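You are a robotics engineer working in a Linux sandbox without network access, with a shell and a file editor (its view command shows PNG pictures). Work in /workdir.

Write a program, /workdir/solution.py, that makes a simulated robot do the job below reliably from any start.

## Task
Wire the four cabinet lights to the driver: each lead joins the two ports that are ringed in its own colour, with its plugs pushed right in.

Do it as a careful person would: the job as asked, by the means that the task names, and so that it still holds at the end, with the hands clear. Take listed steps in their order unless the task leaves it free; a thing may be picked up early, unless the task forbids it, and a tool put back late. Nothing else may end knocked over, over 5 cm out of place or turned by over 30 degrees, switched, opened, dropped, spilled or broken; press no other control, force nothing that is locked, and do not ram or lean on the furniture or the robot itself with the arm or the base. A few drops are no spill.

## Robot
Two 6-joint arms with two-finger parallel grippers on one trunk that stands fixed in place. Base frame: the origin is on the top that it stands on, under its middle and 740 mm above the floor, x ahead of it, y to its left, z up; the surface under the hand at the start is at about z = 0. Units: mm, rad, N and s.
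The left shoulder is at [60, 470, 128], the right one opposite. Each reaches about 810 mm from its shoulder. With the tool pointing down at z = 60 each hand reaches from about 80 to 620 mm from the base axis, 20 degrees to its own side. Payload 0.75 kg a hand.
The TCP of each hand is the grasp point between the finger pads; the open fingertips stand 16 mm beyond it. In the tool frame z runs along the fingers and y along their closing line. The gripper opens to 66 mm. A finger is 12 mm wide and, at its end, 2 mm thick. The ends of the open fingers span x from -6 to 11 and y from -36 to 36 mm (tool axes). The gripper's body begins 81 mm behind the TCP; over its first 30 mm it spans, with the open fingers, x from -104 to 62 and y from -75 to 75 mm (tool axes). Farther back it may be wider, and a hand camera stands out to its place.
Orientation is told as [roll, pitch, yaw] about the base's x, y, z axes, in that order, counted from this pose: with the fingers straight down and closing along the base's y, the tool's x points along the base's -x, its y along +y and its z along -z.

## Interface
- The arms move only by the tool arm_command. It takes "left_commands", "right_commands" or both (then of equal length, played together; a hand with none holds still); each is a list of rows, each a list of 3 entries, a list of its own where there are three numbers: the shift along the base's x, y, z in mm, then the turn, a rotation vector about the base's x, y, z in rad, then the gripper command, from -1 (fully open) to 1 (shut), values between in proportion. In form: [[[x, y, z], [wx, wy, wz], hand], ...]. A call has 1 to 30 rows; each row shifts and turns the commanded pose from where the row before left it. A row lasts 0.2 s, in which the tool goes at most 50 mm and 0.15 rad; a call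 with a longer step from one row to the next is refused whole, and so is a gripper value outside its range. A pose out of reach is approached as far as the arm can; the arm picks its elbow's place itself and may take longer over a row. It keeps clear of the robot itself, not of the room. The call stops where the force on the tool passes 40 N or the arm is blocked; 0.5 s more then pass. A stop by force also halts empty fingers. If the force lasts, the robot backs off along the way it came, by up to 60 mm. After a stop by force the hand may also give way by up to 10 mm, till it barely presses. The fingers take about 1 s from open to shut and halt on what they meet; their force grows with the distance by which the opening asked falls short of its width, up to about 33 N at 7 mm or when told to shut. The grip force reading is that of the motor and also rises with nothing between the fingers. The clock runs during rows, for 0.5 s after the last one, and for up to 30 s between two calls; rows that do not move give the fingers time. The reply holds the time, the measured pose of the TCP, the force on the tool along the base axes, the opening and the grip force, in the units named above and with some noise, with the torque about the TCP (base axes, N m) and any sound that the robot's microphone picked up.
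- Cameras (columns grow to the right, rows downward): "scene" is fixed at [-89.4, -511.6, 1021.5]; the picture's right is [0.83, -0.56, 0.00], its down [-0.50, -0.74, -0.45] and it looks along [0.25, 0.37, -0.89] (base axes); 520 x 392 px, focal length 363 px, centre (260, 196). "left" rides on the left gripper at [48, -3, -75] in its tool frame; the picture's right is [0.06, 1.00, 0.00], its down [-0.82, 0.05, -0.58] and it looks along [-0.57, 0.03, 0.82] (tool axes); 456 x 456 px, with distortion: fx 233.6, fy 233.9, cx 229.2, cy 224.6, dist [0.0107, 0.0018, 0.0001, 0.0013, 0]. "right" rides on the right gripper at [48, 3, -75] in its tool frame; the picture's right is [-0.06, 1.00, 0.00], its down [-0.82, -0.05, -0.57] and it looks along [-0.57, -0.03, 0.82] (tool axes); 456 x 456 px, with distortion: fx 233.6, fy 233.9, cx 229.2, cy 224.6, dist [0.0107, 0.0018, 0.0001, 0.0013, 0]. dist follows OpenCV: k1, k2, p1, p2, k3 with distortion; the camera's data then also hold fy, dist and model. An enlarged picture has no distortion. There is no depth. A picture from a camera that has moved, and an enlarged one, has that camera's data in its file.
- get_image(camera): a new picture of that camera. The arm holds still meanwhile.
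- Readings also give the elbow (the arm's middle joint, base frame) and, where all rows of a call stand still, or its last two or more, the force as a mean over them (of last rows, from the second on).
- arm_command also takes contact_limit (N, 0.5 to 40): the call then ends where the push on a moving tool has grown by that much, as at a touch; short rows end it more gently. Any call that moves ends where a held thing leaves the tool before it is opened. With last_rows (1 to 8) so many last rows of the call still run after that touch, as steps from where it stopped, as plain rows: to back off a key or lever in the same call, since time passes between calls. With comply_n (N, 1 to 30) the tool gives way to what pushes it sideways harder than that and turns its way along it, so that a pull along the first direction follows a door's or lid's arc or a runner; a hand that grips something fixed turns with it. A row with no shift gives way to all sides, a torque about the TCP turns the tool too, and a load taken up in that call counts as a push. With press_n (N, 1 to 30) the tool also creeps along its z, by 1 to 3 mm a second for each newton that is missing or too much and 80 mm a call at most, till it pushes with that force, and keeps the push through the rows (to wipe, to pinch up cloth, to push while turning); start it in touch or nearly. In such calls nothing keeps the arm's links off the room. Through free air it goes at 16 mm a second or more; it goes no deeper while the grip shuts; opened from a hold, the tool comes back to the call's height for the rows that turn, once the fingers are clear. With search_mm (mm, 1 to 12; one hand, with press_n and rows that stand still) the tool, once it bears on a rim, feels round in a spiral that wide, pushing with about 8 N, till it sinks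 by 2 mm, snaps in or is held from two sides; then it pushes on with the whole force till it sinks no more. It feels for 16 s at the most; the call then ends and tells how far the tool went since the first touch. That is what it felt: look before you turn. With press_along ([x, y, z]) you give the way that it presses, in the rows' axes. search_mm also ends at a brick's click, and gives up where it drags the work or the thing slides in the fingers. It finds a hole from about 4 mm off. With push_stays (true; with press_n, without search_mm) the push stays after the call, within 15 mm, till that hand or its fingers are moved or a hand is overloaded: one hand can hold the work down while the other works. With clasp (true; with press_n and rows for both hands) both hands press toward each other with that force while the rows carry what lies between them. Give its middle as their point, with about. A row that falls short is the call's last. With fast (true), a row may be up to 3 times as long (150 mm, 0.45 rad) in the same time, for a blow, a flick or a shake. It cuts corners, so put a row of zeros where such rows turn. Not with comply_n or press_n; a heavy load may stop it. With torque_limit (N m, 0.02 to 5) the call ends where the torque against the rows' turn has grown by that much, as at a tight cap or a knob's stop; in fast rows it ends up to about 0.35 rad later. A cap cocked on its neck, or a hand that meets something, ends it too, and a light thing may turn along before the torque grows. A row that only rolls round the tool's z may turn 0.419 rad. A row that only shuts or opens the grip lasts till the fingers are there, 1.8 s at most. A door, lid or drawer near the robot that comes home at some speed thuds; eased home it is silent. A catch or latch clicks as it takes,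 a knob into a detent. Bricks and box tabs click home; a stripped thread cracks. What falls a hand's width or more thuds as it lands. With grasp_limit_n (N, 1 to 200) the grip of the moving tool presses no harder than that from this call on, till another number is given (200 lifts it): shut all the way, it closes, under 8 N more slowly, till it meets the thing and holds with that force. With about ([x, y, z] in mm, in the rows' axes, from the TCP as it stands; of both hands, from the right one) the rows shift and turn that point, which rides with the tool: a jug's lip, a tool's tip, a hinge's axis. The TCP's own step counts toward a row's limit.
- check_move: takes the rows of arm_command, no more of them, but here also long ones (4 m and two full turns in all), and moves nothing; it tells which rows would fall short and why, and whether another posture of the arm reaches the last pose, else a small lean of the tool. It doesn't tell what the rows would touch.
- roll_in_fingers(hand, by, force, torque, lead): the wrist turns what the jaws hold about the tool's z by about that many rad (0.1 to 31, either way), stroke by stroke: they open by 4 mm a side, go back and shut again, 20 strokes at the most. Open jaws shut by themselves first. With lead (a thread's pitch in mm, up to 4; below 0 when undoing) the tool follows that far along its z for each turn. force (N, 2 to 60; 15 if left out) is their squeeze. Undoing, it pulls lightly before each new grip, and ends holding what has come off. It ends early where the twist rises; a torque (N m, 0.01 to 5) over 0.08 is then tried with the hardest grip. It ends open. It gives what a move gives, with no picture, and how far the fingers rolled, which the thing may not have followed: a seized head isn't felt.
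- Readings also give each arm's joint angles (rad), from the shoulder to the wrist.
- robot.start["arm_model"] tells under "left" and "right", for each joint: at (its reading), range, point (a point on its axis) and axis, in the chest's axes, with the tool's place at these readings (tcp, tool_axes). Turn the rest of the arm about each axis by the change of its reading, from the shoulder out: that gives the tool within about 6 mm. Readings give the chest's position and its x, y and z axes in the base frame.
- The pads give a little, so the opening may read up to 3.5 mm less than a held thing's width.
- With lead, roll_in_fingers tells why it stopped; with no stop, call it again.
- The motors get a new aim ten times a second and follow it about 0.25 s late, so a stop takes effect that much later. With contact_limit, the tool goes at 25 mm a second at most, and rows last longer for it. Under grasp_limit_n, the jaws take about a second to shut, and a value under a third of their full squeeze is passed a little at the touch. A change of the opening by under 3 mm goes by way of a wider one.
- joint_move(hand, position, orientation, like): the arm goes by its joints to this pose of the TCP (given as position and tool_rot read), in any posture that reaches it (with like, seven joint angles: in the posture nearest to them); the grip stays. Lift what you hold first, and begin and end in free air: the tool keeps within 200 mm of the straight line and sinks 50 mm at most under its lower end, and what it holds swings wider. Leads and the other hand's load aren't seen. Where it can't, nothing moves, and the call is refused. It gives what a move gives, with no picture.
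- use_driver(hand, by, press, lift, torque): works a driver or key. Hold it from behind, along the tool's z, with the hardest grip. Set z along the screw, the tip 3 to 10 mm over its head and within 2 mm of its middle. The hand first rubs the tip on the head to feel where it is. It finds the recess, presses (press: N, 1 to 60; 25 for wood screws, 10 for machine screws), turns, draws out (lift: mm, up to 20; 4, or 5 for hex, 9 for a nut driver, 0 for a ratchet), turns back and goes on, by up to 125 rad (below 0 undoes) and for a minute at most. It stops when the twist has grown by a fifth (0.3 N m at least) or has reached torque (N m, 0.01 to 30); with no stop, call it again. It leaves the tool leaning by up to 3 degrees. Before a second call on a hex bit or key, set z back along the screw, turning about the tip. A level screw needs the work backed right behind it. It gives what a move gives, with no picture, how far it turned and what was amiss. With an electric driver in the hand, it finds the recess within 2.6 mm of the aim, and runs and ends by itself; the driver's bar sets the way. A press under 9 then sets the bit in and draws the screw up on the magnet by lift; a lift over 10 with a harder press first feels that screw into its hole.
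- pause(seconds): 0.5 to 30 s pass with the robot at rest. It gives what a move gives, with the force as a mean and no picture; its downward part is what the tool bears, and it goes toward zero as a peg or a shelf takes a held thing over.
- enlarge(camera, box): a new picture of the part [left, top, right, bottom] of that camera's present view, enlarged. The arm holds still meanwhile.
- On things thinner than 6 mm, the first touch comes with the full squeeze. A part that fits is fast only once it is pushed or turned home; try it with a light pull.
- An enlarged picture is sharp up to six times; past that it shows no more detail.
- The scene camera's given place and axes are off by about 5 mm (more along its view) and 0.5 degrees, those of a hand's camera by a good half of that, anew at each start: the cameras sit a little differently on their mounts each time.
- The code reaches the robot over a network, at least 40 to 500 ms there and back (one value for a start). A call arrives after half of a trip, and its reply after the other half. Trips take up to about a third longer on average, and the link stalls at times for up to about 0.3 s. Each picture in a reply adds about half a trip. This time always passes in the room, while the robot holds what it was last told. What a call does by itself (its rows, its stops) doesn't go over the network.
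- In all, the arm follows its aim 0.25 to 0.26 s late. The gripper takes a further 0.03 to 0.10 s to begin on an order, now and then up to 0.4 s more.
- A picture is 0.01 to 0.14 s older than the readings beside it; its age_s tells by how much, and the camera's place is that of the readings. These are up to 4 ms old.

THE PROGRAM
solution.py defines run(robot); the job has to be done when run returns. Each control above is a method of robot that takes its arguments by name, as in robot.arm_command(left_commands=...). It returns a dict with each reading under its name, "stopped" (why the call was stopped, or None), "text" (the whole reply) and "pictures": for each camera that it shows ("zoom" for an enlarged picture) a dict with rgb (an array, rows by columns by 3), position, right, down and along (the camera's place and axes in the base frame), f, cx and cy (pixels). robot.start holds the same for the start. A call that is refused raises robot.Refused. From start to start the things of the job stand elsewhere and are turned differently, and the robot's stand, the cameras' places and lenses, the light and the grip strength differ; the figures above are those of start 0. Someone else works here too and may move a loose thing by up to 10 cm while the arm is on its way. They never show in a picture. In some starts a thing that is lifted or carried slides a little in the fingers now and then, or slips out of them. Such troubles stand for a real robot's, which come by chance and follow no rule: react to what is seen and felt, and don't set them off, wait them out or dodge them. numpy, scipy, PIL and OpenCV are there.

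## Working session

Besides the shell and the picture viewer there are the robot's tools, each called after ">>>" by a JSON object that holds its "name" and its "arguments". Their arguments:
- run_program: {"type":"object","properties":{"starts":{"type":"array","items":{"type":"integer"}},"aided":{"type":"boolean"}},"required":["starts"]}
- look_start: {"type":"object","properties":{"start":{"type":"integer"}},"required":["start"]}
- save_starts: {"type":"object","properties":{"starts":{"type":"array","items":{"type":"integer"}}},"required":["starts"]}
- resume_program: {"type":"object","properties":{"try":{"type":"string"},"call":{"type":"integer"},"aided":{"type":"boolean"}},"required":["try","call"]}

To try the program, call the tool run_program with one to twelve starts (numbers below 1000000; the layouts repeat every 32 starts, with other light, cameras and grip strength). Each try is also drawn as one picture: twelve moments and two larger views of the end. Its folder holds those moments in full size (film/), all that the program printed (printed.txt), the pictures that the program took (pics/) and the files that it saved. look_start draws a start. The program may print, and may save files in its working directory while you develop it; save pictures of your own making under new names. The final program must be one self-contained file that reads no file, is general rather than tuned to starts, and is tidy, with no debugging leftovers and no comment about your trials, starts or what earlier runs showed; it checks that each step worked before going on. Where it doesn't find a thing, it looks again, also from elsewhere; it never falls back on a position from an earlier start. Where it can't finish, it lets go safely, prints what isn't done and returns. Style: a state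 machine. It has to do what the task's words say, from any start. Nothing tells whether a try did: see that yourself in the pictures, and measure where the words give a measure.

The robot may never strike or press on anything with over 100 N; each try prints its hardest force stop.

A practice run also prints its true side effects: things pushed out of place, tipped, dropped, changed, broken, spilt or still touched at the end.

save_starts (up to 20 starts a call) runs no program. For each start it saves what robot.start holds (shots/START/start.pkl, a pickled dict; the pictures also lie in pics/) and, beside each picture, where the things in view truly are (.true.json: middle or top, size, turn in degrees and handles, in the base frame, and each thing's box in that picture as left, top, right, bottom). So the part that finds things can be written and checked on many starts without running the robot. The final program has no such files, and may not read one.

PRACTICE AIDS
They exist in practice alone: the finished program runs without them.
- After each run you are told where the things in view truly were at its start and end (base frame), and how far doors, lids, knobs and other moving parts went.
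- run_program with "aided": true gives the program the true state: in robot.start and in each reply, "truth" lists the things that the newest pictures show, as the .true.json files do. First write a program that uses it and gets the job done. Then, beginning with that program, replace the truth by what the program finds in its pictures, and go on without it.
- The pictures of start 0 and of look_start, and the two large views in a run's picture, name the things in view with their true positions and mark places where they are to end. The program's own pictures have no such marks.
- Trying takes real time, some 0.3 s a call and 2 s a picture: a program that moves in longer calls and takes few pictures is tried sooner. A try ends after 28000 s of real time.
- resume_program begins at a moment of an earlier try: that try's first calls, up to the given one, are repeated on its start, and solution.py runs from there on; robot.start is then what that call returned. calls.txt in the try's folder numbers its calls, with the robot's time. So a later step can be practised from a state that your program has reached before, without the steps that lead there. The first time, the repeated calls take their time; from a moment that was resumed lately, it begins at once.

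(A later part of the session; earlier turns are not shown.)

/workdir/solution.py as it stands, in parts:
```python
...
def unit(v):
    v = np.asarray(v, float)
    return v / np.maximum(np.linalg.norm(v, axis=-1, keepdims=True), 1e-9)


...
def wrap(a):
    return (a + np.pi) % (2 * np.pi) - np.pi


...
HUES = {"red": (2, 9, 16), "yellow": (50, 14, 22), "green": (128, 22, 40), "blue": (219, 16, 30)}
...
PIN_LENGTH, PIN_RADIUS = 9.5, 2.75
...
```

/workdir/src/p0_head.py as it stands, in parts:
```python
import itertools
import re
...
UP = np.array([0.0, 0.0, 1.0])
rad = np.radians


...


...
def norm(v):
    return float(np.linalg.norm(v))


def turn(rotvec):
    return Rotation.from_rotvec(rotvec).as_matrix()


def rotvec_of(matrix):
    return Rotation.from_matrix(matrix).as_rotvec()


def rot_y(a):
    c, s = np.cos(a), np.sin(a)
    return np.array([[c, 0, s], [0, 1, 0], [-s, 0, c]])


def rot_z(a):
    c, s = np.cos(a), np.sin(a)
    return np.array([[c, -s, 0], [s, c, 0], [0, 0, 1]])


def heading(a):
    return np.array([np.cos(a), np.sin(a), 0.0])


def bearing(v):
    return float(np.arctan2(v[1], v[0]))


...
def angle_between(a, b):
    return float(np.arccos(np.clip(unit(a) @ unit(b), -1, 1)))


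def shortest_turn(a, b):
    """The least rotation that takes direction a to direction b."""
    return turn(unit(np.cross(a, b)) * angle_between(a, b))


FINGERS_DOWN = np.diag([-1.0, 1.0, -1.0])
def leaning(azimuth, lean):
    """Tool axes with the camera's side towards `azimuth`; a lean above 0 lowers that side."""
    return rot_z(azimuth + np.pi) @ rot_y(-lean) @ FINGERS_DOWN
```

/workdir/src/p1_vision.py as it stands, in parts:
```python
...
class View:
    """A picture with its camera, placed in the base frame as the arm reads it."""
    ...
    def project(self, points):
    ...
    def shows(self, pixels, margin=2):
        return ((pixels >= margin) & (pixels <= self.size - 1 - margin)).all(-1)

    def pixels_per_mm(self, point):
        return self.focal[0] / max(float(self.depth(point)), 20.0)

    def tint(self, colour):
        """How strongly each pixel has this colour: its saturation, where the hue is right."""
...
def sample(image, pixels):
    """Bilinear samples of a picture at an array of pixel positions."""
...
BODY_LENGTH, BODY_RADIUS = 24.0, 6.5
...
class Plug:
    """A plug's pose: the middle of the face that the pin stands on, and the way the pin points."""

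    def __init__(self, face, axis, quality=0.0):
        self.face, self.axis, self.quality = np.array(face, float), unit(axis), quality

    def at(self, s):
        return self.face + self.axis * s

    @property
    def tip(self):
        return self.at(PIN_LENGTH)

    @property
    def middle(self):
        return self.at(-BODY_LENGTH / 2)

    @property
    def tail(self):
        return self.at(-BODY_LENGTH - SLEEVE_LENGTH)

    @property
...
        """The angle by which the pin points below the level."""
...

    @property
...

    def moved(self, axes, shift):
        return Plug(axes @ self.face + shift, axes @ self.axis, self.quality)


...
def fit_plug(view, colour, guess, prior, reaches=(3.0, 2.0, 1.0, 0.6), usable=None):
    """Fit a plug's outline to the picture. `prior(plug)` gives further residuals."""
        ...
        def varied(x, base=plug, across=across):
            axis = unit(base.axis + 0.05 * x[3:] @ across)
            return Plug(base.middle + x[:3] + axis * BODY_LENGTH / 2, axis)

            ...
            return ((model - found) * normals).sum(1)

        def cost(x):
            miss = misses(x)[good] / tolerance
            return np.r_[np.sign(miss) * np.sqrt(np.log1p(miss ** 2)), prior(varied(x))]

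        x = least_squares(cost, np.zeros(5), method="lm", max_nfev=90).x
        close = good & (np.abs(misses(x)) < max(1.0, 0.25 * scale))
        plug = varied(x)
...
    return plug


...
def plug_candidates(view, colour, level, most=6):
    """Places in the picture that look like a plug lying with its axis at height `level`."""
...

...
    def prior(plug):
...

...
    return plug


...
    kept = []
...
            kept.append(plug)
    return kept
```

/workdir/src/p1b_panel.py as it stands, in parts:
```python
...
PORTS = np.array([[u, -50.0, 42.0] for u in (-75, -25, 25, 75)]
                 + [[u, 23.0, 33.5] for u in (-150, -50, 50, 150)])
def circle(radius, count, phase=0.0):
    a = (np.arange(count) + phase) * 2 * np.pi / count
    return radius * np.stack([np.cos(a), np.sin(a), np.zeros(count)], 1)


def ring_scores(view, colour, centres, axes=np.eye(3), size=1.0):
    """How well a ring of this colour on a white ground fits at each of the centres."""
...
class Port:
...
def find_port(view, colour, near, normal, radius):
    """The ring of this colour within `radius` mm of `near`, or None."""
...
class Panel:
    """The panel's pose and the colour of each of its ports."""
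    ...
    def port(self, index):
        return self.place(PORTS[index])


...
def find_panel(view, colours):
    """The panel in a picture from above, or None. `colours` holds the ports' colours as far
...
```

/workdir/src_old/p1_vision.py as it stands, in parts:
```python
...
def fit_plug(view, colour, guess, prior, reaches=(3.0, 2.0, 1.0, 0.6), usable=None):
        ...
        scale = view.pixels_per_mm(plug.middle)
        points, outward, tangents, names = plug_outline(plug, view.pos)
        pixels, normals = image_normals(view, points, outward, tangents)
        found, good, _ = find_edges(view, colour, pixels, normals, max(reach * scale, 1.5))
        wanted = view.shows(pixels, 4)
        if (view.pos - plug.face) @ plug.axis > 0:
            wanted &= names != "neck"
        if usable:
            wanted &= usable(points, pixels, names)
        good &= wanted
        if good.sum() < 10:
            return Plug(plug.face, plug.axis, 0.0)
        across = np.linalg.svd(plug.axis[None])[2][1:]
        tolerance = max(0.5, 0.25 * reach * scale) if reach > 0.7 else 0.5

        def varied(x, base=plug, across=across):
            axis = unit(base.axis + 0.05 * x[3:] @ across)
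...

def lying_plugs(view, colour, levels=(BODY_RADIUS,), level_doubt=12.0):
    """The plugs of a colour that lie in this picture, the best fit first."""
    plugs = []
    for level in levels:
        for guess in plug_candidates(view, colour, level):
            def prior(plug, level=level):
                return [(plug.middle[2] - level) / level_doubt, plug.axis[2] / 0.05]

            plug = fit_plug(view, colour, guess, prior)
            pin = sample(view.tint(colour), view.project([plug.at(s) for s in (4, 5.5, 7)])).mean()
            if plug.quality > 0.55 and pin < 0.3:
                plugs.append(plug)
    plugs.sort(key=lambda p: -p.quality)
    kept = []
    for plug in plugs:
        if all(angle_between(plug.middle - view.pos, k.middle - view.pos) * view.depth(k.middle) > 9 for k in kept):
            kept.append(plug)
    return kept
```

```bash
cd /workdir && cp -r src src_old && python3 - <<'E'
s=open('src/p1_vision.py').read()
# quality by parts, plug tilt
s=s.replace("""        plug = varied(x)
        plug.quality = close.sum() / max(wanted.sum(), 1)
    return plug
""","""        plug = varied(x)
        parts = [wanted & np.isin(names, part) for part in (["flank"], ["sleeve"], ["front", "neck"], ["rear"])]
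        plug.quality = np.mean([close[part].mean() for part in parts if part.any()])
    return plug
""")
s=s.replace("""    def moved(self, axes, shift):""","""    @property
    def dip(self):
        \"\"\"The angle by which the pin points below the level.\"\"\"
        return float(np.arcsin(-self.axis[2]))

    @property
    def bottom(self):
        rim = BODY_RADIUS * np.cos(self.dip)
        return min(self.tip[2] - 0.3 * rim, self.face[2] - rim, self.at(-BODY_LENGTH)[2] - rim)

    def moved(self, axes, shift):""")
i=s.index('def lying_plugs')
s=s[:i]+'''def refit_plug(view, colour, guess, level_doubt=12.0, reaches=(3.0, 2.0, 1.0, 0.6)):
    """Fit a loose plug. It may lie flat or rest on its pin with the cable holding its tail up."""
    def prior(plug):
        dip = -plug.axis[2]
        return [(plug.middle[2] - guess.middle[2]) / level_doubt, dip / (0.3 if dip > 0 else 0.06)]

    plug = fit_plug(view, colour, guess, prior, reaches)
    if sample(view.tint(colour), view.project([plug.at(s) for s in (5, 6.5, 8)])).mean() > 0.4:
        plug.quality *= 0.8
    return plug


def loose_plugs(view, colour, levels, may_be):
    """The loose plugs of a colour in a close picture, the best fit first."""
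    guesses = [guess for level in levels for guess in plug_candidates(view, colour, level, 4) if may_be(guess)]
    kept = []
    for plug in sorted((refit_plug(view, colour, guess) for guess in guesses), key=lambda p: -p.quality):
        apart = [angle_between(plug.middle - view.pos, k.middle - view.pos) * view.depth(k.middle) for k in kept]
        if plug.quality > 0.6 and min(apart, default=99) > 9:
            kept.append(plug)
    return kept
'''
open('src/p1_vision.py','w').write(s)
s=open('src/p0_head.py').read()
s=s.replace('''rad = np.radians
''','''rad = np.radians


class Trouble(Exception):
    """A step didn't work."""
''')
open('src/p0_head.py','w').write(s)
E
cat > src/p2_arm.py <<'E'


# ---------------------------------------------------------------- arms

UPPER_ARM, FOREARM, HAND = np.array([59.55, 0.0, 300.0]), 300.0, 199.7
MOVING_JOINTS = [0, 1, 3, 4, 5, 6]
JOINT_PLAY = np.array([5.0, 8.0, 6.0, 1.5, 1.5, 2.0]) * 1e-3   # how far friction lets a joint trail
FULL_GAP = 66.0
FINGER_CORNER = np.array([8.5, 0.0, 15.0])     # the fingertips' corner on the camera's side
FINGER_HEEL = np.array([-4.0, 0.0, 15.5])      # and the one on the other side


def line(start, end, step):
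    """Tool poses on the straight way from one pose to another, the first left out."""
    shift, spin = end[0] - start[0], rotvec_of(end[1] @ start[1].T)
    n = int(max(1, np.ceil(norm(shift) / step), np.ceil(norm(spin) / 0.12)))
    return [(start[0] + shift * k / n, turn(spin * k / n) @ start[1]) for k in range(1, n + 1)]


class Arm:
    """One arm: its readings, its kinematics, its camera and its moves."""

    def __init__(self, robot, side, sounds):
        self.robot, self.side, self.sounds = robot, side, sounds
        self.way = 1 if side == "left" else -1
        model = robot.start["arm_model"][side]
        self.limits = np.array(model["range"])[MOVING_JOINTS]
        self.shoulder = np.array(model["point"][1]) + robot.start["chest position"]
        self.grip = -1.0
        self.trail = np.zeros(6)
        self.read(robot.start)
        self.lens = View(robot.start["pictures"][side])
        self.mount = (self.axes.T @ (self.lens.pos - self.pos), self.axes.T @ self.lens.axes)
        self.mount_errors = []

    def read(self, reply):
        side = self.side
        self.pos = np.array(reply[side + "_position"], float)
        self.axes = Rotation.from_euler("xyz", reply[side + "_tool_rot"]).as_matrix() @ FINGERS_DOWN
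        self.joints = np.array(reply[side + "_joint angles"])[MOVING_JOINTS]
        self.gap = float(reply[side + "_finger_gap"])
        self.sounds += re.findall(r"snap|pop", " ".join(re.findall(r"heard:.*", reply.get("text", ""))))

    @property
    def pose(self):
        return self.pos, self.axes

    def in_tool(self, plug):
        return plug.moved(self.axes.T, -self.axes.T @ self.pos)

    def in_base(self, plug):
        return plug.moved(self.axes, self.pos)

    # kinematics

    def forward(self, q):
        axes = rot_z(-self.way * q[0]) @ rot_y(q[1])
        elbow = self.shoulder + axes @ UPPER_ARM
        axes = axes @ rot_y(q[2])
        wrist = elbow + axes[:, 2] * FOREARM
        axes = axes @ rot_z(-self.way * q[3]) @ rot_y(q[4]) @ rot_z(-self.way * q[5])
        return wrist + axes[:, 2] * HAND, axes

    def inverse(self, pose):
        """The joint angles for a tool pose, with the wrist bent downward; None out of reach."""
        pos, axes = pose
        wrist = pos - axes[:, 2] * HAND - self.shoulder
        upper, kink = norm(UPPER_ARM), np.arctan2(UPPER_ARM[0], UPPER_ARM[2])
        cosine = (wrist @ wrist - upper ** 2 - FOREARM ** 2) / (2 * upper * FOREARM)
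        if abs(cosine) >= 1:
            return None
        bend, waist = np.arccos(cosine), bearing(wrist)
        lift = (np.arctan2(norm(wrist[:2]), wrist[2])
                - np.arctan2(FOREARM * np.sin(bend), upper + FOREARM * cosine) - kink)
        m = (rot_z(waist) @ rot_y(lift + bend + kink)).T @ axes
        return np.array([-self.way * waist, lift, bend + kink, -self.way * np.arctan2(m[1, 2], m[0, 2]),
                         np.arccos(np.clip(m[2, 2], -1, 1)), -self.way * np.arctan2(m[2, 1], -m[2, 0])])

    def ease(self, pose):
        """How far a pose keeps the joints from their ends and from a straight elbow or wrist, in rad."""
        q = self.inverse(pose)
        if q is None:
            return -1.0
        return min((q - self.limits[:, 0]).min(), (self.limits[:, 1] - q).min(), q[2] - 0.5, q[4] - 0.2)

    def sweep(self, start, end):
        """Tool poses along a straight line in joint space."""
        q0, q1, n = self.inverse(start), self.inverse(end), 1
        while True:
            path = [self.forward(q0 + (q1 - q0) * k / n) for k in range(n + 1)]
            excess = max(max(norm(b[0] - a[0]) / 30, norm(rotvec_of(b[1] @ a[1].T)) / 0.135)
                         for a, b in zip(path, path[1:]))
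            if excess <= 1:
                return path[1:]
            n = max(n + 1, int(n * excess))

    # moves

    def rows(self, start, path):
        return [[(b[0] - a[0]).tolist(), rotvec_of(b[1] @ a[1].T).tolist(), self.grip]
                for a, b in zip([start] + path, path)]

    def command(self, rows, **options):
        reply = self.robot.arm_command(**{self.side + "_commands": rows}, **options)
        self.read(reply)
        return reply

    def can_follow(self, path):
        rows = self.rows(self.pose, path[::-(len(path) // 30 + 1)][::-1])
        return "fall short" not in self.robot.check_move(**{self.side + "_commands": rows})["text"]

    def follow(self, path):
        """Move the tool from where it stands through the poses of `path`."""
        poses = [self.pose] + path
        postures = [q for q in map(self.inverse, poses) if q is not None]
        for change in np.diff(postures, axis=0):
            self.trail = np.clip(self.trail + change / JOINT_PLAY, -1, 1)
        for first in range(0, len(path), 30):
            reply = self.command(self.rows(poses[first], path[first:first + 30]))
            if reply["stopped"] or "out of reach" in reply["text"]:
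                self.trail = np.zeros(6)
                raise Trouble("a move of the %s arm ended early" % self.side)

    def nudge(self, pose, step=12.0):
        """A short straight move that allows for the play of each joint that has to turn back."""
        now, goal = self.inverse(self.pose), self.inverse(pose)
        if now is not None and goal is not None:
            ways = np.where(np.abs(goal - now) > 0.0012, np.sign(goal - now), self.trail)
            pose = self.forward(goal + JOINT_PLAY * (ways - self.trail))
        self.follow(line(self.pose, pose, step))

    def shift(self, by, step=12.0):
        self.nudge((self.pos + by, self.axes), step)

    def set_gap(self, gap, rest=5):
        self.grip = float(np.clip(1 - 2 * gap / FULL_GAP, -1, 1))
        self.command(self.rows(self.pose, [self.pose] * rest))

    def press(self, direction, force, **options):
        self.command(self.rows(self.pose, [self.pose] * 6), press_n=force,
                     press_along=direction.tolist(), **options)
        self.trail = np.zeros(6)

    # pictures

    def mount_error(self):
        return np.median(self.mount_errors, axis=0) if self.mount_errors else np.zeros(3)

    def take(self, picture):
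        view = View(picture)
        self.axes = view.axes @ self.mount[1].T
        self.pos = view.pos - self.axes @ self.mount[0]
        view.pos = view.pos + self.axes @ self.mount_error()
        return view

    def pixels_from(self, pose, points):
        """Where the hand's camera would show these points with the tool at `pose`."""
        local = ((np.asarray(points) - pose[0]) @ pose[1] - self.mount[0]) @ self.mount[1]
        return self.lens.project(self.lens.pos + local @ self.lens.axes.T)

    def would_see(self, pose, points):
        """Which points are in the picture from `pose` and not behind the open fingers."""
        pixels = self.pixels_from(pose, points)
        column, row = (pixels - self.lens.centre).T
        return self.lens.shows(pixels, 14) & ((row < -62) | (np.abs(column) < 80 + 0.4 * row))

    def look(self):
        return self.take(self.robot.get_image(camera=self.side)["pictures"][self.side])

    def zoom(self, point, half_width):
        """An enlarged picture round a point, `half_width` mm to each side of it."""
        depth = (self.axes.T @ (point - self.pos) - self.mount[0]) @ self.mount[1][:, 2]
        half = float(np.clip(half_width * self.lens.focal[0] / max(depth, 20.0), 38, 226))
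        centre = np.clip(self.pixels_from(self.pose, point), half, self.lens.size - half)
        box = np.r_[centre - half, centre + half].round().astype(int).tolist()
        return self.take(self.robot.enlarge(camera=self.side, box=box)["pictures"]["zoom"])

    def learn_mount(self, view):
        """Note how far off its given place the camera sits, if the open fingertips stand out."""
        corners = []
        for sign in (-1, 1):
            expected = view.project(self.pos + self.axes @ (FINGER_CORNER + [0, sign * self.gap / 2, 0]))
            half = int(13 * view.pixels_per_mm(self.pos))
            left, top = (expected - half).astype(int)
            light = view.rgb[top:top + 2 * half, left:left + 2 * half].max(2)
            light = cv2.resize(light, None, fx=4, fy=4, interpolation=cv2.INTER_CUBIC)
            ground, finger = np.percentile(light, [50, 10])
            if ground < finger + 30:
                return
            dark = (light < 0.6 * ground + 0.4 * finger).astype(np.uint8)
            _, labels, stats, _ = cv2.connectedComponentsWithStats(dark)
            rows, columns = np.nonzero(labels == 1 + np.argmax(stats[1:, cv2.CC_STAT_AREA]))
            i = np.argmax(-rows - 0.7 * sign * columns)
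            corners.append((np.array([columns[i], rows[i]]) + 0.5) / 4 - 0.5 + [left, top])
        rays = view.rays(corners) @ self.axes
        between, span = np.stack([rays[1], -rays[0]], 1), [0, self.gap + 0.3, 0]
        depths = np.linalg.lstsq(between, span, rcond=None)[0]
        seen = self.axes.T @ (view.pos - self.pos) + (rays[1] * depths[0] + rays[0] * depths[1]) / 2
        error = self.mount_error() + FINGER_CORNER - seen
        if norm(between @ depths - span) < 1.5 and norm(error) < 12:
            self.mount_errors.append(error)

    def held_plug(self, view, colour, guess):
        """The plug between the fingers, in the tool frame, starting from `guess` in that frame."""
        def usable(points, names):
            local = (points - self.pos) @ self.axes
            beyond_tips = (local - FINGER_CORNER) @ guess.axis > 0.6
            behind = (local - FINGER_HEEL) @ [0.96, 0, -0.29] < -1.0
            return (names != "flank") | beyond_tips | behind

        def prior(plug):
            local = self.in_tool(plug)
            return [local.middle[1] / 0.7, local.axis[1] / 0.015, np.cross(local.axis, guess.axis)[1] / 0.12]

        best = Plug(guess.face, guess.axis)
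        for slide, reach in ((0, 2.0), (4, 3.0), (-4, 3.0), (8, 3.0), (-8, 3.0)):
            start = self.in_base(Plug(guess.at(slide), guess.axis))
            plug = self.in_tool(fit_plug(view, colour, start, prior, (reach, 1.5, 0.8, 0.4), usable))
            best = max(best, plug, key=lambda p: p.quality)
            if best.quality > 0.8:
                break
        return best
E
sed -i 's/wanted &= usable(points, pixels, names)/wanted \&= usable(points, names)/' src/p1_vision.py
sed -i 's/^import itertools$/import itertools\nimport re/; /^from scipy.ndimage import map_coordinates$/d' src/p0_head.py
cat > src/p3_room.py <<'E'


# ---------------------------------------------------------------- room and routes

WALL_X, ARM_BASE_RADIUS, POLE_RADIUS = 680.0, 112.0, 50.0
# What stands on the panel, as boxes in its frame: middle (along, across), half sizes, height.
PANEL_BOXES = np.array([[0, 0, 200, 100, 10], [0, -59.5, 118, 27.5, 42]]
                       + [[u, 23, 16, 16, 33.5] for u in PORTS[4:, 0]]
                       + [[u, 67, 26, 26, 24] for u in PORTS[4:, 0]], float)
STANDING_HEIGHT = 50.0     # a seated plug with the stiff end of its cable


def hand_points(gap):
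    """Points on the hand's outline in the tool frame: the fingers, and the rest."""
    fingers = [[x, sign * (gap / 2 + y), 15 - 96 * t]
               for t in (0, 0.12, 0.25, 0.4, 0.55, 0.75, 1) for sign in (-1, 1)
               for x in (-4 - 12 * t, 8.5 + 8 * t) for y in (0, 2 + 32 * t)]
    rail = itertools.product((-24, 24), np.linspace(-75, 75, 7), (-81, -111))
    camera = itertools.product((38, 62), (-15, 0, 15), (-68, -95))
    bracket = [[x, y, z] for x, z in ((-102, -96), (-100, -125), (-75, -90), (-50, -95)) for y in (-21, 0, 21)]
    wrist = [point + [0, 0, z] for z in (-140, -190) for point in circle(45, 8)]
    return np.array(fingers), np.array(list(rail) + list(camera) + bracket + wrist, float)


class Room:
    """What the hands have to keep clear of."""

    def __init__(self):
        self.panel = None
        self.seated = set()

    def boxes(self):
        plugs = [[u, v, 7, 7, z + STANDING_HEIGHT] for u, v, z in PORTS[sorted(self.seated)]]
        return np.array(list(PANEL_BOXES) + plugs)

    def from_panel(self, points, boxes=None):
        """Each point's distance from the panel and all that stands on it."""
        if self.panel is None:
            return points[:, 2] - 90.0
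        boxes = self.boxes() if boxes is None else boxes
        local = (points - self.panel.origin) @ rot_z(bearing(self.panel.axes[:, 0]))
        beyond = np.concatenate([np.abs(local[:, None, :2] - boxes[:, :2]) - boxes[:, 2:4],
                                 (local[:, None, 2] - boxes[:, 4])[..., None]], -1)
        return (np.linalg.norm(np.maximum(beyond, 0), axis=-1) + np.minimum(beyond.max(-1), 0)).min(1)

    def clearance(self, arm, pose, points):
        """The least room that these points of the hand have with the tool at `pose`."""
        points = pose[0] + points @ pose[1].T
        own_base = np.linalg.norm(points[:, :2] - arm.shoulder[:2], axis=1) - ARM_BASE_RADIUS
        pole = np.linalg.norm(points[:, :2], axis=1) - POLE_RADIUS
        return min(self.from_panel(points).min(), points[:, 2].min(), WALL_X + 15 - points[:, 0].max(),
                   own_base.min() + 15, pole.min())

    def route(self, arm, goal, levels):
        """A way up to the first of the `levels` that is clear, across, and down to `goal`; or None."""
        points = np.vstack(hand_points(FULL_GAP * (1 - arm.grip) / 2))
        for level in levels:
            lift, drop = [(np.r_[pos[:2], max(pos[2], level)], axes) for pos, axes in (arm.pose, goal)]
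            if arm.ease(goal) < 0 or arm.ease(drop) < 0 or arm.inverse(lift) is None:
                continue
            across = arm.sweep(lift, drop)
            ends = min(self.clearance(arm, pose, points) for pose in (lift, drop))
            if min(self.clearance(arm, pose, points) for pose in across) < np.clip(ends - 3, 10, 25):
                continue
            path = ((line(arm.pose, lift, 25) if level > arm.pos[2] else []) + across
                    + (line(drop, goal, 18) if level > goal[0][2] else []))
            if arm.can_follow(path):
                return path
        return None


def grasp_pose(plug, angle, azimuth=None):
    """The tool pose that takes a loose plug just behind its face, at `angle` to the tool's x."""
    azimuth = bearing(plug.axis) if azimuth is None else azimuth
    slope = np.arctan2(-plug.axis[2], plug.axis @ heading(azimuth))
    axes = leaning(azimuth, slope - angle)
    down = np.cross(axes[:, 1], -plug.axis) * np.sign(np.cos(angle))
    corner, heel = axes @ FINGER_CORNER, axes @ FINGER_HEEL
    front = max(corner @ plug.axis, heel @ plug.axis)
    pos = plug.at(-4.5 - front) + down * (8.5 - max(corner @ down, heel @ down))
    too_low = plug.bottom - 1.0 - (pos[2] + min(corner[2], heel[2]))
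    return pos - down * max(too_low, 0) / max(-down[2], 0.5), axes


def plugging_pose(held, port, azimuth, height, tilt=0.0):
    """The tool pose that puts the held plug's tip `height` over a port, along its axis
    or, by `tilt`, with the camera raised."""
    axes = leaning(azimuth, np.pi / 2 - np.arctan2(held.axis[2], held.axis[0]))
    axes = shortest_turn(axes @ held.axis, -port.normal) @ axes @ rot_y(tilt)
    return port.centre + port.normal * height - axes @ held.tip, axes
E
cat > dev/t14.py <<'E'
exec(open('/workdir/dev/lib.py').read())
p=Plug([400,400,6.5],[0,-1,0])
for pl in (p,Plug([400,400,6.3],[0,-np.cos(.38),-np.sin(.38)])):
  for ang,az in ((rad(40),None),(0,None),(rad(170),rad(90))):
    pos,ax=grasp_pose(pl,ang,az); l=pl.moved(ax.T,-ax.T@pos); print(pos,ax[:,2],l.face,l.axis,pos+ax@FINGER_HEEL,pos+ax@FINGER_CORNER)
held=Plug([10,0,18],[.77,0,.64]); port=Port(np.array([300,100,40.]),UP,1)
for t in (0,rad(15)):
    pos,ax=plugging_pose(held,port,rad(90),30,t); print(pos,ax@held.axis,pos+ax@[48,0,-75])
E
python3 dev/t14.py
```

```text
[400.   420.65  13.44] [-0.   -0.64 -0.77] [11.36  0.   18.6 ] [ 0.77 -0.    0.64] [400.   413.75  -1.  ] [400.   404.5    7.42]
[400.  413.   14.5] [ 0.  0. -1.] [13.  0.  8.] [ 1. -0.  0.] [400. 417.  -1.] [400.  404.5  -0.5]
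[400.   411.13  15.25] [-0.   -0.17 -0.98] [-9.44  0.   10.55] [-0.98  0.    0.17] [400.   404.5    0.68] [400.  416.9  -1. ]
[400.   416.97  19.48] [-0.   -0.31 -0.95] [12.    0.   17.83] [ 0.77 -0.    0.64] [400.   415.93   3.51] [400.   404.21   7.89]
[400.   409.48  17.62] [ 0.    0.37 -0.93] [13.  0.  7.] [ 1. -0.  0.] [400.   418.94   4.71] [400.   407.15   0.54]
[400.   407.46  17.62] [ 0.    0.2  -0.98] [-9.62  0.    9.56] [-0.98  0.    0.17] [400.   406.71   1.63] [400.   418.84   4.67]
[300.   107.45  98.7 ] [-0. -0. -1.] [300.   195.81 109.72]
[300.    99.77  99.65] [ 0.    0.26 -0.97] [300.   182.26 133.17]
```

```bash
cd /workdir && cat >> src/p1b_panel.py <<'E'


def port_is_empty(view, colour, centre):
    """Whether the picture shows a port's ring with nothing of its colour in the middle."""
    middle = sample(view.tint(colour), view.project(centre + np.vstack([circle(1.5, 4), circle(4.0, 12)])))
    return ring_scores(view, colour, centre[None])[0] > 0.45 and (middle > 0.25).mean() < 0.4


def height_in_port(view, colour, port):
    """How high over the ring the face of the plug in it stands; None if no plug stands there."""
    def prior(plug):
        return np.r_[np.cross(plug.face - port.centre, port.normal) / 1.0, np.cross(plug.axis, port.normal) / 0.03]

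    def usable(_, names):
        return np.isin(names, ["sleeve", "rear"])

    fits = [fit_plug(view, colour, Plug(port.centre + port.normal * height, -port.normal), prior,
                     (3.0, 1.5, 0.8), usable) for height in (0, 4, 8)]
    best = max(fits, key=lambda plug: plug.quality)
    return (best.face - port.centre) @ port.normal if best.quality > 0.5 else None
E
cat > src/p4_job.py <<'E'


# ---------------------------------------------------------------- the job

GOOD_ANGLES = rad([40, 35])       # of a plug to the tool's x: it can be plugged in from such a grip
SPARE_ANGLES = rad([20, 0, 180])  # grips for tight places; the plug is then laid down and taken anew
PICK_GAP = 27.0
LEAD_REACH = 200.0                # how far from its seated end a lead's other plug may be laid
PLUGGING_FORCE = 14.0
MOST_SETBACKS = 24


class Wiring:
    """A state machine: each state is a method that does one step, checks it and gives the next."""

    def __init__(self, robot):
        self.robot = robot
        self.sounds = []
        self.arms = [Arm(robot, side, self.sounds) for side in ("left", "right")]
        self.arm = self.arms[0]
        self.room = Room()
        self.colours = [None] * len(PORTS)
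        self.last_seen = {}
        self.setbacks = 0
        self.colour = self.index = self.port = self.azimuth = None
        self.plugs, self.held, self.floor = [], None, 0.0

    def run(self):
        state = self.start
        while state:
            try:
                state = state()
            except (Trouble, self.robot.Refused) as trouble:
                print("Setback:", trouble)
                self.setbacks += 1
                state = self.recover if self.setbacks <= MOST_SETBACKS else self.finish

    # helpers

    def go(self, goal, levels=(0, 150, 190, 230)):
        path = self.room.route(self.arm, goal, levels)
        if path:
            self.arm.follow(path)
        return bool(path)

    def park(self):
        arm = self.arm
        if not self.go((np.array([330.0, 400.0 * arm.way, 230.0]), FINGERS_DOWN)):
            raise Trouble("the %s arm has no way to its rest" % arm.side)

    def look_at(self, points, distance, attempt=0):
        """A picture of these points from above; each attempt takes it from another side."""
        arm, middle = self.arm, points.mean(0)
        now, options = arm.inverse(arm.pose), []
        for azimuth, lean, sight, side in itertools.product(rad(np.arange(0, 360, 20)), rad([0, -18, -36]),
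                                                            rad([8, 28]), rad([-15, 0, 15])):
            axes = leaning(azimuth, lean)
            ray = axes @ unit([-np.sin(sight), np.sin(side), np.cos(sight)])
            pose = (middle - ray * distance - axes @ arm.mount[0], axes)
            if arm.ease(pose) > 0.12 and pose[0][2] > 150:
                cost = (12 * (1 - arm.would_see(pose, points).mean()) + 3 * angle_between(ray, -UP)
                        + 0.3 * norm(arm.inverse(pose) - now) + np.cos(azimuth - 2.1 * attempt) * (attempt > 0))
                options.append((cost, pose))
        body = hand_points(FULL_GAP)[1]
        for _, pose in sorted(options, key=lambda option: option[0])[:60]:
            if self.room.clearance(arm, pose, body) > 25 and self.go(pose):
                return arm.look()
        raise Trouble("the %s arm has no place to look from" % arm.side)

    def ports_of(self, colour):
        return [i for i, c in enumerate(self.colours) if c == colour]

    def anchor(self):
        """Where the present lead's seated end is, if it has one."""
        seated = [i for i in self.ports_of(self.colour) if i in self.room.seated]
        return self.room.panel.port(seated[0]) if seated else None

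    def spot_plugs(self, view, colour):
        """The loose plugs of a colour in a wide picture, each checked in an enlarged one."""
        panel = self.room.panel
        fixed = [] if panel is None else [panel.port(i) + UP * height for i in self.ports_of(colour)
                                          for height in ((0, 15, 30) if i in self.room.seated else (0,))]

        def may_be(plug):
            sight = plug.middle - view.pos
            return all(angle_between(sight, point - view.pos) * norm(sight) > 15 for point in fixed)

        plugs, zoomed = [], []
        for guess in filter(may_be, plug_candidates(view, colour, 9.0, 10)):
            if len(zoomed) < 4 and all(norm(guess.middle - place) > 48 for place in zoomed):
                zoomed.append(guess.middle)
                for plug in loose_plugs(self.arm.zoom(guess.middle, 75), colour, (9.0,), may_be):
                    if all(norm(plug.middle - other.middle) > 11 for other in plugs):
                        plugs.append(plug)
            if len(plugs) + len(self.room.seated & set(self.ports_of(colour))) >= 2:
                break
        return plugs

    def see_again(self, plug, half_width=42):
        view = self.arm.zoom(plug.middle, half_width)
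        found = loose_plugs(view, self.colour, (plug.middle[2],), lambda p: norm(p.middle - plug.middle) < 32)
        if not found:
            raise Trouble("the %s plug isn't where it was" % self.colour)
        return min(found, key=lambda p: norm(p.middle - plug.middle) + 20 * angle_between(p.axis, plug.axis))

    def grasp_room(self, pose):
        """By how much a grasp has more room than it needs."""
        body = hand_points(PICK_GAP)[1]
        from_panel = self.room.from_panel(pose[0] + body @ pose[1].T).min()
        return min(self.room.clearance(self.arm, pose, body) - 12, from_panel - 20, 200 * self.arm.ease(pose) - 20)

    def check_grip(self):
        if not 8.0 < self.arm.gap < 16.0:
            self.held = None
            raise Trouble("the %s plug isn't between the fingers" % self.colour)

    def grip_will_do(self):
        held = self.held
        ahead = (held.face - FINGER_CORNER) @ held.axis
        return held.quality > 0.5 and 1.8 < ahead < 14 and rad(29) < np.arctan2(held.axis[2], held.axis[0]) < rad(70)

    def sight_port(self, radius, half_width):
        """Measure the held plug and its port in one picture."""
        arm = self.arm
        self.check_grip()
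        view = arm.zoom((arm.in_base(self.held).tail + self.port.centre - UP * 8) / 2, half_width)
        held = arm.held_plug(view, self.colour, self.held)
        port = find_port(view, self.colour, self.port.centre, self.port.normal, radius)
        if port is None or held.quality < 0.5:
            raise Trouble("the %s plug and its port can't be made out" % self.colour)
        self.room.panel.origin += port.centre - self.room.panel.port(self.index)
        self.held, self.port = held, port

    def tip_offset(self):
        """How far the pin's tip is beside the port's axis, and how high over the port."""
        offset = self.arm.in_base(self.held).tip - self.port.centre
        return norm(np.cross(offset, self.port.normal)), offset @ self.port.normal

    def steer(self, height, within):
        for _ in range(4):
            self.arm.nudge(plugging_pose(self.held, self.port, self.azimuth, height), 8.0)
            aside, above = self.tip_offset()
            if aside < within and abs(above - height) < 2.5:
                break

    def lower_to_touch(self, most):
        arm, start, stalls = self.arm, self.arm.pose, 0
        while stalls < 2 and arm.pos[2] > start[0][2] - most:
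            before = arm.pos[2]
            arm.nudge((np.r_[start[0][:2], before - 3.5], start[1]), 3.5)
            stalls = stalls + 1 if before - arm.pos[2] < 1.2 else 0

    # states

    def start(self):
        for self.arm in self.arms:
            self.arm.set_gap(FULL_GAP, 1)
            self.park()
        return self.scout

    def scout(self):
        """Each hand looks over its own side of the bench for leads."""
        for self.arm in self.arms:
            area = np.array([[x, y * self.arm.way, 0.0] for x in (220, 340, 460, 580) for y in (290, 410, 530)])
            view = self.look_at(area, 320)
            self.arm.learn_mount(view)
            for colour in HUES:
                if colour not in self.last_seen:
                    plugs = self.spot_plugs(view, colour)
                    if plugs:
                        self.last_seen[colour] = np.mean([plug.middle for plug in plugs], 0)
            self.park()
        self.arm = self.arms[0]
        return self.survey

    def survey(self):
        """Find the panel, its ports' colours and which ports are empty."""
        self.arm.set_gap(FULL_GAP, 1)
        panel = self.room.panel or Panel(np.array([320.0, 0.0, 0.0]), rot_z(-np.pi / 2), self.colours)
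        for attempt in range(6):
            view = self.look_at(panel.place(PORTS), 300, attempt)
            seen = find_panel(view, self.colours)
            if seen:
                panel = self.room.panel = seen
                self.colours = seen.colours
                self.room.seated -= {i for i in self.room.seated
                                     if port_is_empty(view, self.colours[i], seen.port(i))}
                if all(self.colours):
                    return self.choose
        raise Trouble("the panel's ports can't be made out")

    def choose(self):
        """Finish the lead that is begun; else take the one that reaches farthest in, outer port first."""
        jobs = []
        for colour in HUES:
            empty = [i for i in self.ports_of(colour) if i not in self.room.seated]
            if empty:
                place = self.last_seen.get(colour, self.room.panel.port(empty[0]))
                arm = self.arms[int(place[1] < 0)]
                depth = {i: -self.room.panel.port(i)[1] * arm.way for i in empty}
                jobs.append((len(empty), arm is not self.arm, -max(depth.values()), min(empty, key=depth.get), arm))
        if not jobs:
            return self.finish
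        *_, self.index, arm = min(jobs, key=lambda job: job[:4])
        self.colour = self.colours[self.index]
        if arm is self.arm:
            return self.find
        self.park()
        self.arm = arm
        return self.survey

    def find(self):
        """Look for the lead's loose plugs: where they should be, and then all about."""
        arm, anchor = self.arm, self.anchor()
        first = self.last_seen.get(self.colour, np.array([380.0, 400.0 * arm.way, 0.0]))
        if anchor is not None:
            first = anchor + 190 * unit((first - anchor) * [1, 1, 0])
        places = [first, first] + [np.array([x, y * arm.way, 0.0]) for y in (280, 80, 460) for x in (290, 460)]
        for attempt, place in enumerate(places):
            view = self.look_at(place * [1, 1, 0] + np.vstack([circle(50, 4), circle(110, 8)]), 290, attempt)
            arm.learn_mount(view)
            self.plugs = self.spot_plugs(view, self.colour)
            if self.plugs:
                self.last_seen[self.colour] = self.plugs[0].middle
                return self.approach
        raise Trouble("no loose %s plug is to be seen" % self.colour)

    def approach(self):
        """Bring the open fingers over the plug that is easiest to take."""
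        arm, options = self.arm, []
        for plug in self.plugs:
            for rank, angle in enumerate(np.r_[GOOD_ANGLES, SPARE_ANGLES]):
                room = self.grasp_room(grasp_pose(plug, angle))
                if room > 0:
                    options.append((rank - plug.quality - min(room, 10) / 20, angle, plug))
        arm.set_gap(PICK_GAP, 1)
        for _, angle, plug in sorted(options, key=lambda option: option[0]):
            pos, axes = grasp_pose(plug, angle)
            if self.go((pos + UP * 70, axes)):
                plug = self.see_again(plug, 55)
                pos, axes = grasp_pose(plug, angle)
                arm.nudge((pos + UP * 24, axes))
                self.plugs, self.angle = [plug], angle
                return self.grasp
        raise Trouble("no grip on the %s plug is within reach" % self.colour)

    def grasp(self):
        """Go down round the plug, shut the fingers and lift it."""
        arm, plug = self.arm, self.plugs[0]
        for attempt in range(4):
            plug = self.see_again(plug)
            pos, axes = grasp_pose(plug, self.angle)
            off = pos - arm.pos
            if attempt and norm(off[:2]) < 1.6 and off[2] > -2.2:
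                break
            arm.nudge((pos, axes), 6.0)
        self.floor, taken = plug.bottom, arm.in_tool(plug)
        self.held = Plug(taken.face * [1, 0, 1], taken.axis * [1, 0, 1])
        arm.set_gap(0.0, 6)
        self.check_grip()
        arm.shift(UP * 55)
        self.check_grip()
        if self.angle > np.pi / 2:
            return self.lay_down
        self.held = arm.held_plug(arm.zoom(arm.in_base(self.held).at(-12), 32), self.colour, self.held)
        return self.carry if self.grip_will_do() else self.lay_down

    def lay_down(self):
        """Lay the held plug on the bench where there is room for a good grip."""
        arm, anchor, options = self.arm, self.anchor(), []
        now = arm.in_base(self.held)
        angle = np.arctan2(self.held.axis[2], self.held.axis[0])
        for x, y, way in itertools.product(range(200, 561, 30), range(0, 521, 30), rad(np.arange(0, 360, 20))):
            plug = Plug([x, y * arm.way, BODY_RADIUS], heading(way))
            if anchor is not None and norm(plug.at(-70) - anchor) > LEAD_REACH - 40:
                continue
            cost = norm((plug.middle - now.middle)[:2]) + 70 * angle_between(plug.axis, now.axis)
            options.append((cost, plug))
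        for _, plug in sorted(options, key=lambda option: option[0]):
            if (self.room.from_panel(np.array([plug.tip, plug.tail])).min() < 35
                    or self.grasp_room(grasp_pose(plug, GOOD_ANGLES[0])) < 8):
                continue
            axes = grasp_pose(plug, angle if abs(angle) > GOOD_ANGLES[0] and False else angle)[1]
            pos = plug.face - axes @ self.held.face
            if self.grasp_room((pos, axes)) > 0 and self.go((pos + UP * 45, axes), (0, 100, 130, 160)):
                break
        else:
            raise Trouble("there is no room to lay the %s plug down" % self.colour)
        arm.nudge((pos + UP * 10, axes))
        self.lower_to_touch(25)
        plug, self.held = arm.in_base(self.held), None
        self.last_seen[self.colour] = plug.middle
        arm.set_gap(PICK_GAP - 7)
        if abs(angle) > np.pi / 2:
            arm.shift(UP * 70)
            return self.survey
        self.plugs, self.angle = [plug], GOOD_ANGLES[0]
        pos, axes = grasp_pose(plug, self.angle)
        arm.nudge((pos + UP * 5, axes))
        return self.grasp

    def carry(self):
        """Bring the plug over its port, with the hand on the side that has most room."""
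        arm, room, options = self.arm, self.room, []
        self.port = Port(room.panel.port(self.index), UP, 0.0)
        fingers, body = hand_points(2 * BODY_RADIUS)
        standing = room.boxes()[len(PANEL_BOXES):]
        for azimuth in rad(np.arange(0, 360, 10)):
            home = plugging_pose(self.held, self.port, azimuth, -PIN_LENGTH)
            over = plugging_pose(self.held, self.port, azimuth, 38, rad(15))
            ease = min(arm.ease(home), arm.ease(over))
            free = room.clearance(arm, home, body)
            if ease < 0.05 or free < 5:
                continue
            aside = 45.0
            if len(standing):
                aside = min(aside, room.from_panel(home[0] + np.vstack([fingers, body]) @ home[1].T, standing).min())
            cost = (-aside - min(free, 20) - 60 * min(ease, 0.3)
                    + 8 * abs(wrap(azimuth - arm.way * np.pi / 2)))
            options.append((cost, azimuth, over))
        levels = (130, 160, 190) if self.anchor() is not None else (150, 190)
        for _, self.azimuth, over in sorted(options, key=lambda option: option[0]):
            if self.go(over, levels):
                self.sight_port(40, 75)
                return self.align
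        raise Trouble("the %s port is out of reach" % self.colour)

    def align(self):
        """Steer the pin over the hole by what the camera sees."""
        self.steer(16, 2.0)
        self.sight_port(12, 42)
        for _ in range(3):
            if not self.grip_will_do():
                self.arm.shift(UP * 50)
                return self.lay_down
            self.steer(4, 0.8)
            self.sight_port(6, 36)
            if self.tip_offset()[0] < 1.3:
                break
        return self.insert

    def insert(self):
        """Set the pin into the hole and push the plug home till it snaps."""
        arm = self.arm
        self.sounds.clear()
        arm.nudge(plugging_pose(self.held, self.port, self.azimuth, -3), 3.0)
        arm.press(-self.port.normal, PLUGGING_FORCE, search_mm=4)
        self.check_grip()
        view = arm.zoom(self.port.centre + UP * 16, 36)
        self.port = find_port(view, self.colour, self.port.centre, self.port.normal, 6) or self.port
        height = height_in_port(view, self.colour, self.port)
        if self.sounds[-1:] == ["snap"] and (height is None or height < 3):
            return self.release
        arm.shift(UP * 25)
        raise Trouble("the %s plug didn't go into its port" % self.colour)

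    def release(self):
        """Let go, draw the fingers back from the plug and its cable, and see that it stands."""
        arm = self.arm
        arm.set_gap(PICK_GAP - 3)
        self.held = None
        self.room.seated.add(self.index)
        arm.shift(UP * 6)
        arm.shift(-45 * arm.axes[:, 2])
        view = arm.zoom(self.port.centre + UP * 16, 40)
        port = find_port(view, self.colour, self.port.centre, self.port.normal, 10)
        height = port and height_in_port(view, self.colour, port)
        arm.shift(-25 * arm.axes[:, 2] + UP * 60, 25.0)
        return self.survey

    def recover(self):
        raise SystemExit

    def finish(self):
        for self.arm in self.arms:
            self.park()
        missing = [self.colours[i] or "unknown" for i in range(len(PORTS)) if i not in self.room.seated]
        print("Not plugged in: " + ", ".join(missing) if missing else "All four lights are wired.")


def run(robot):
    Wiring(robot).run()
E
python3 - <<'E'
s=open('/workdir/src/p3_room.py').read()
s=s.replace('''def grasp_pose(plug, angle, azimuth=None):
    """The tool pose that takes a loose plug just behind its face, at `angle` to the tool's x."""
    azimuth = bearing(plug.axis) if azimuth is None else azimuth
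''','''def grasp_pose(plug, angle):
    """The tool pose that takes a loose plug just behind its face, at `angle` to the tool's x."""
    azimuth = bearing(plug.axis * np.cos(angle))
''')
open('/workdir/src/p3_room.py','w').write(s)
s=open('/workdir/src/p4_job.py').read()
s=s.replace("grasp_pose(plug, angle if abs(angle) > GOOD_ANGLES[0] and False else angle)[1]","grasp_pose(plug, angle)[1]")
open('/workdir/src/p4_job.py','w').write(s)
E
cat > src/p9_dev.py <<'E'


# ======== development tracing only
import pickle, time, functools, sys, traceback
np.set_printoptions(precision=1, suppress=True, linewidth=200)
CLOCK = [0.0, 0]
Plug.__repr__ = lambda p: 'Plug(%s brg %.0f dip %.0f q%.2f)' % (p.face, np.degrees(bearing(p.axis)), np.degrees(p.dip), p.quality)
def held_str(h): return 'held %s ang %.1f ahead %.1f q%.2f' % (h.face, np.degrees(np.arctan2(h.axis[2], h.axis[0])), (h.face - FINGER_CORNER) @ h.axis, h.quality)

def _wrap(owner, name, after=None, before=None):
    f = getattr(owner, name) if not isinstance(owner, dict) else owner[name]
    @functools.wraps(f)
    def g(*a, **k):
        if before: before(*a, **k)
        r = f(*a, **k)
        if after: after(r, *a, **k)
        return r
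    if isinstance(owner, dict): owner[name] = g
    else: setattr(owner, name, g)

def _cmd(r, arm, rows, **o):
    CLOCK[0] = r['clock']
    extra = [l for l in r['text'].split('\n') if not l.startswith(('left_', 'right_', 'clock', 'chest')) and 'joints allow' not in l]
    if VERBOSE or extra or o:
        print('      %s t%.0f n%d' % (arm.side[0], r['clock'], len(rows)), arm.pos, 'F', np.array(r[arm.side + '_force']), 'gap', arm.gap, 'q5 %.2f' % arm.joints[4], [e[:110] for e in extra] or '')
VERBOSE = False
_wrap(Arm, 'command', _cmd)
def _take(r, arm, pic): CLOCK[1] += 1
_wrap(Arm, 'take', _take)
for _n in 'start scout survey choose find approach grasp lay_down carry align insert release recover finish reseat unplug'.split():
    if hasattr(Wiring, _n):
        _wrap(Wiring, _n, before=lambda w, _n=_n: print('== %s t%.0f pic%d %s %s %s' % (_n, CLOCK[0], CLOCK[1], w.arm.side, w.colour, w.index)))
_wrap(Wiring, 'spot_plugs', lambda r, w, v, c: print('   spot', c, r))
_wrap(Wiring, 'see_again', lambda r, w, p, *a: print('   again', r, 'tool', w.arm.pos))
_wrap(Arm, 'held_plug', lambda r, *a: print('   ', held_str(r)))
_wrap(Arm, 'learn_mount', lambda r, a, v: print('   mount', a.mount_errors[-1:], len(a.mount_errors)))
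def _off(w):
    d = w.arm.in_base(w.held).tip - w.port.centre; h = d @ w.port.normal; l = (d - h * w.port.normal) @ rot_z(w.azimuth)
    return 'off along %.1f across %.1f h %.1f' % (l[0], l[1], h)
_wrap(Wiring, 'sight_port', lambda r, w, *a: print('    port', w.port.centre, 'q%.2f' % w.port.quality, _off(w), 'az %.0f' % np.degrees(w.azimuth)))
_wrap(Wiring, 'release', before=lambda w: print('    SEATED', w.colour, _off(w)))
_wrap(Wiring, 'grasp', before=lambda w: print('    angle %.0f' % np.degrees(w.angle)))
_wrap(globals(), 'find_panel', lambda r, *a: print('   panel', r and (r.origin, round(np.degrees(bearing(r.axes[:, 0]))), ''.join((c or '?')[0] for c in r.colours))))
_wrap(globals(), 'height_in_port', lambda r, *a: print('    height_in_port', r if r is None else round(r, 1)))
E
cat > dev/build.sh <<'E'
#!/bin/bash
cd /workdir; if [ "$1" = final ]; then cat src/p[0-8]*.py > solution.py; else cat src/p*.py $1 > solution.py; fi; python3 -m py_compile solution.py && wc -l solution.py
E
chmod +x dev/build.sh; sed -i 's/raise SystemExit/return None/' src/p4_job.py; dev/build.sh
```

```text
1322 solution.py
```

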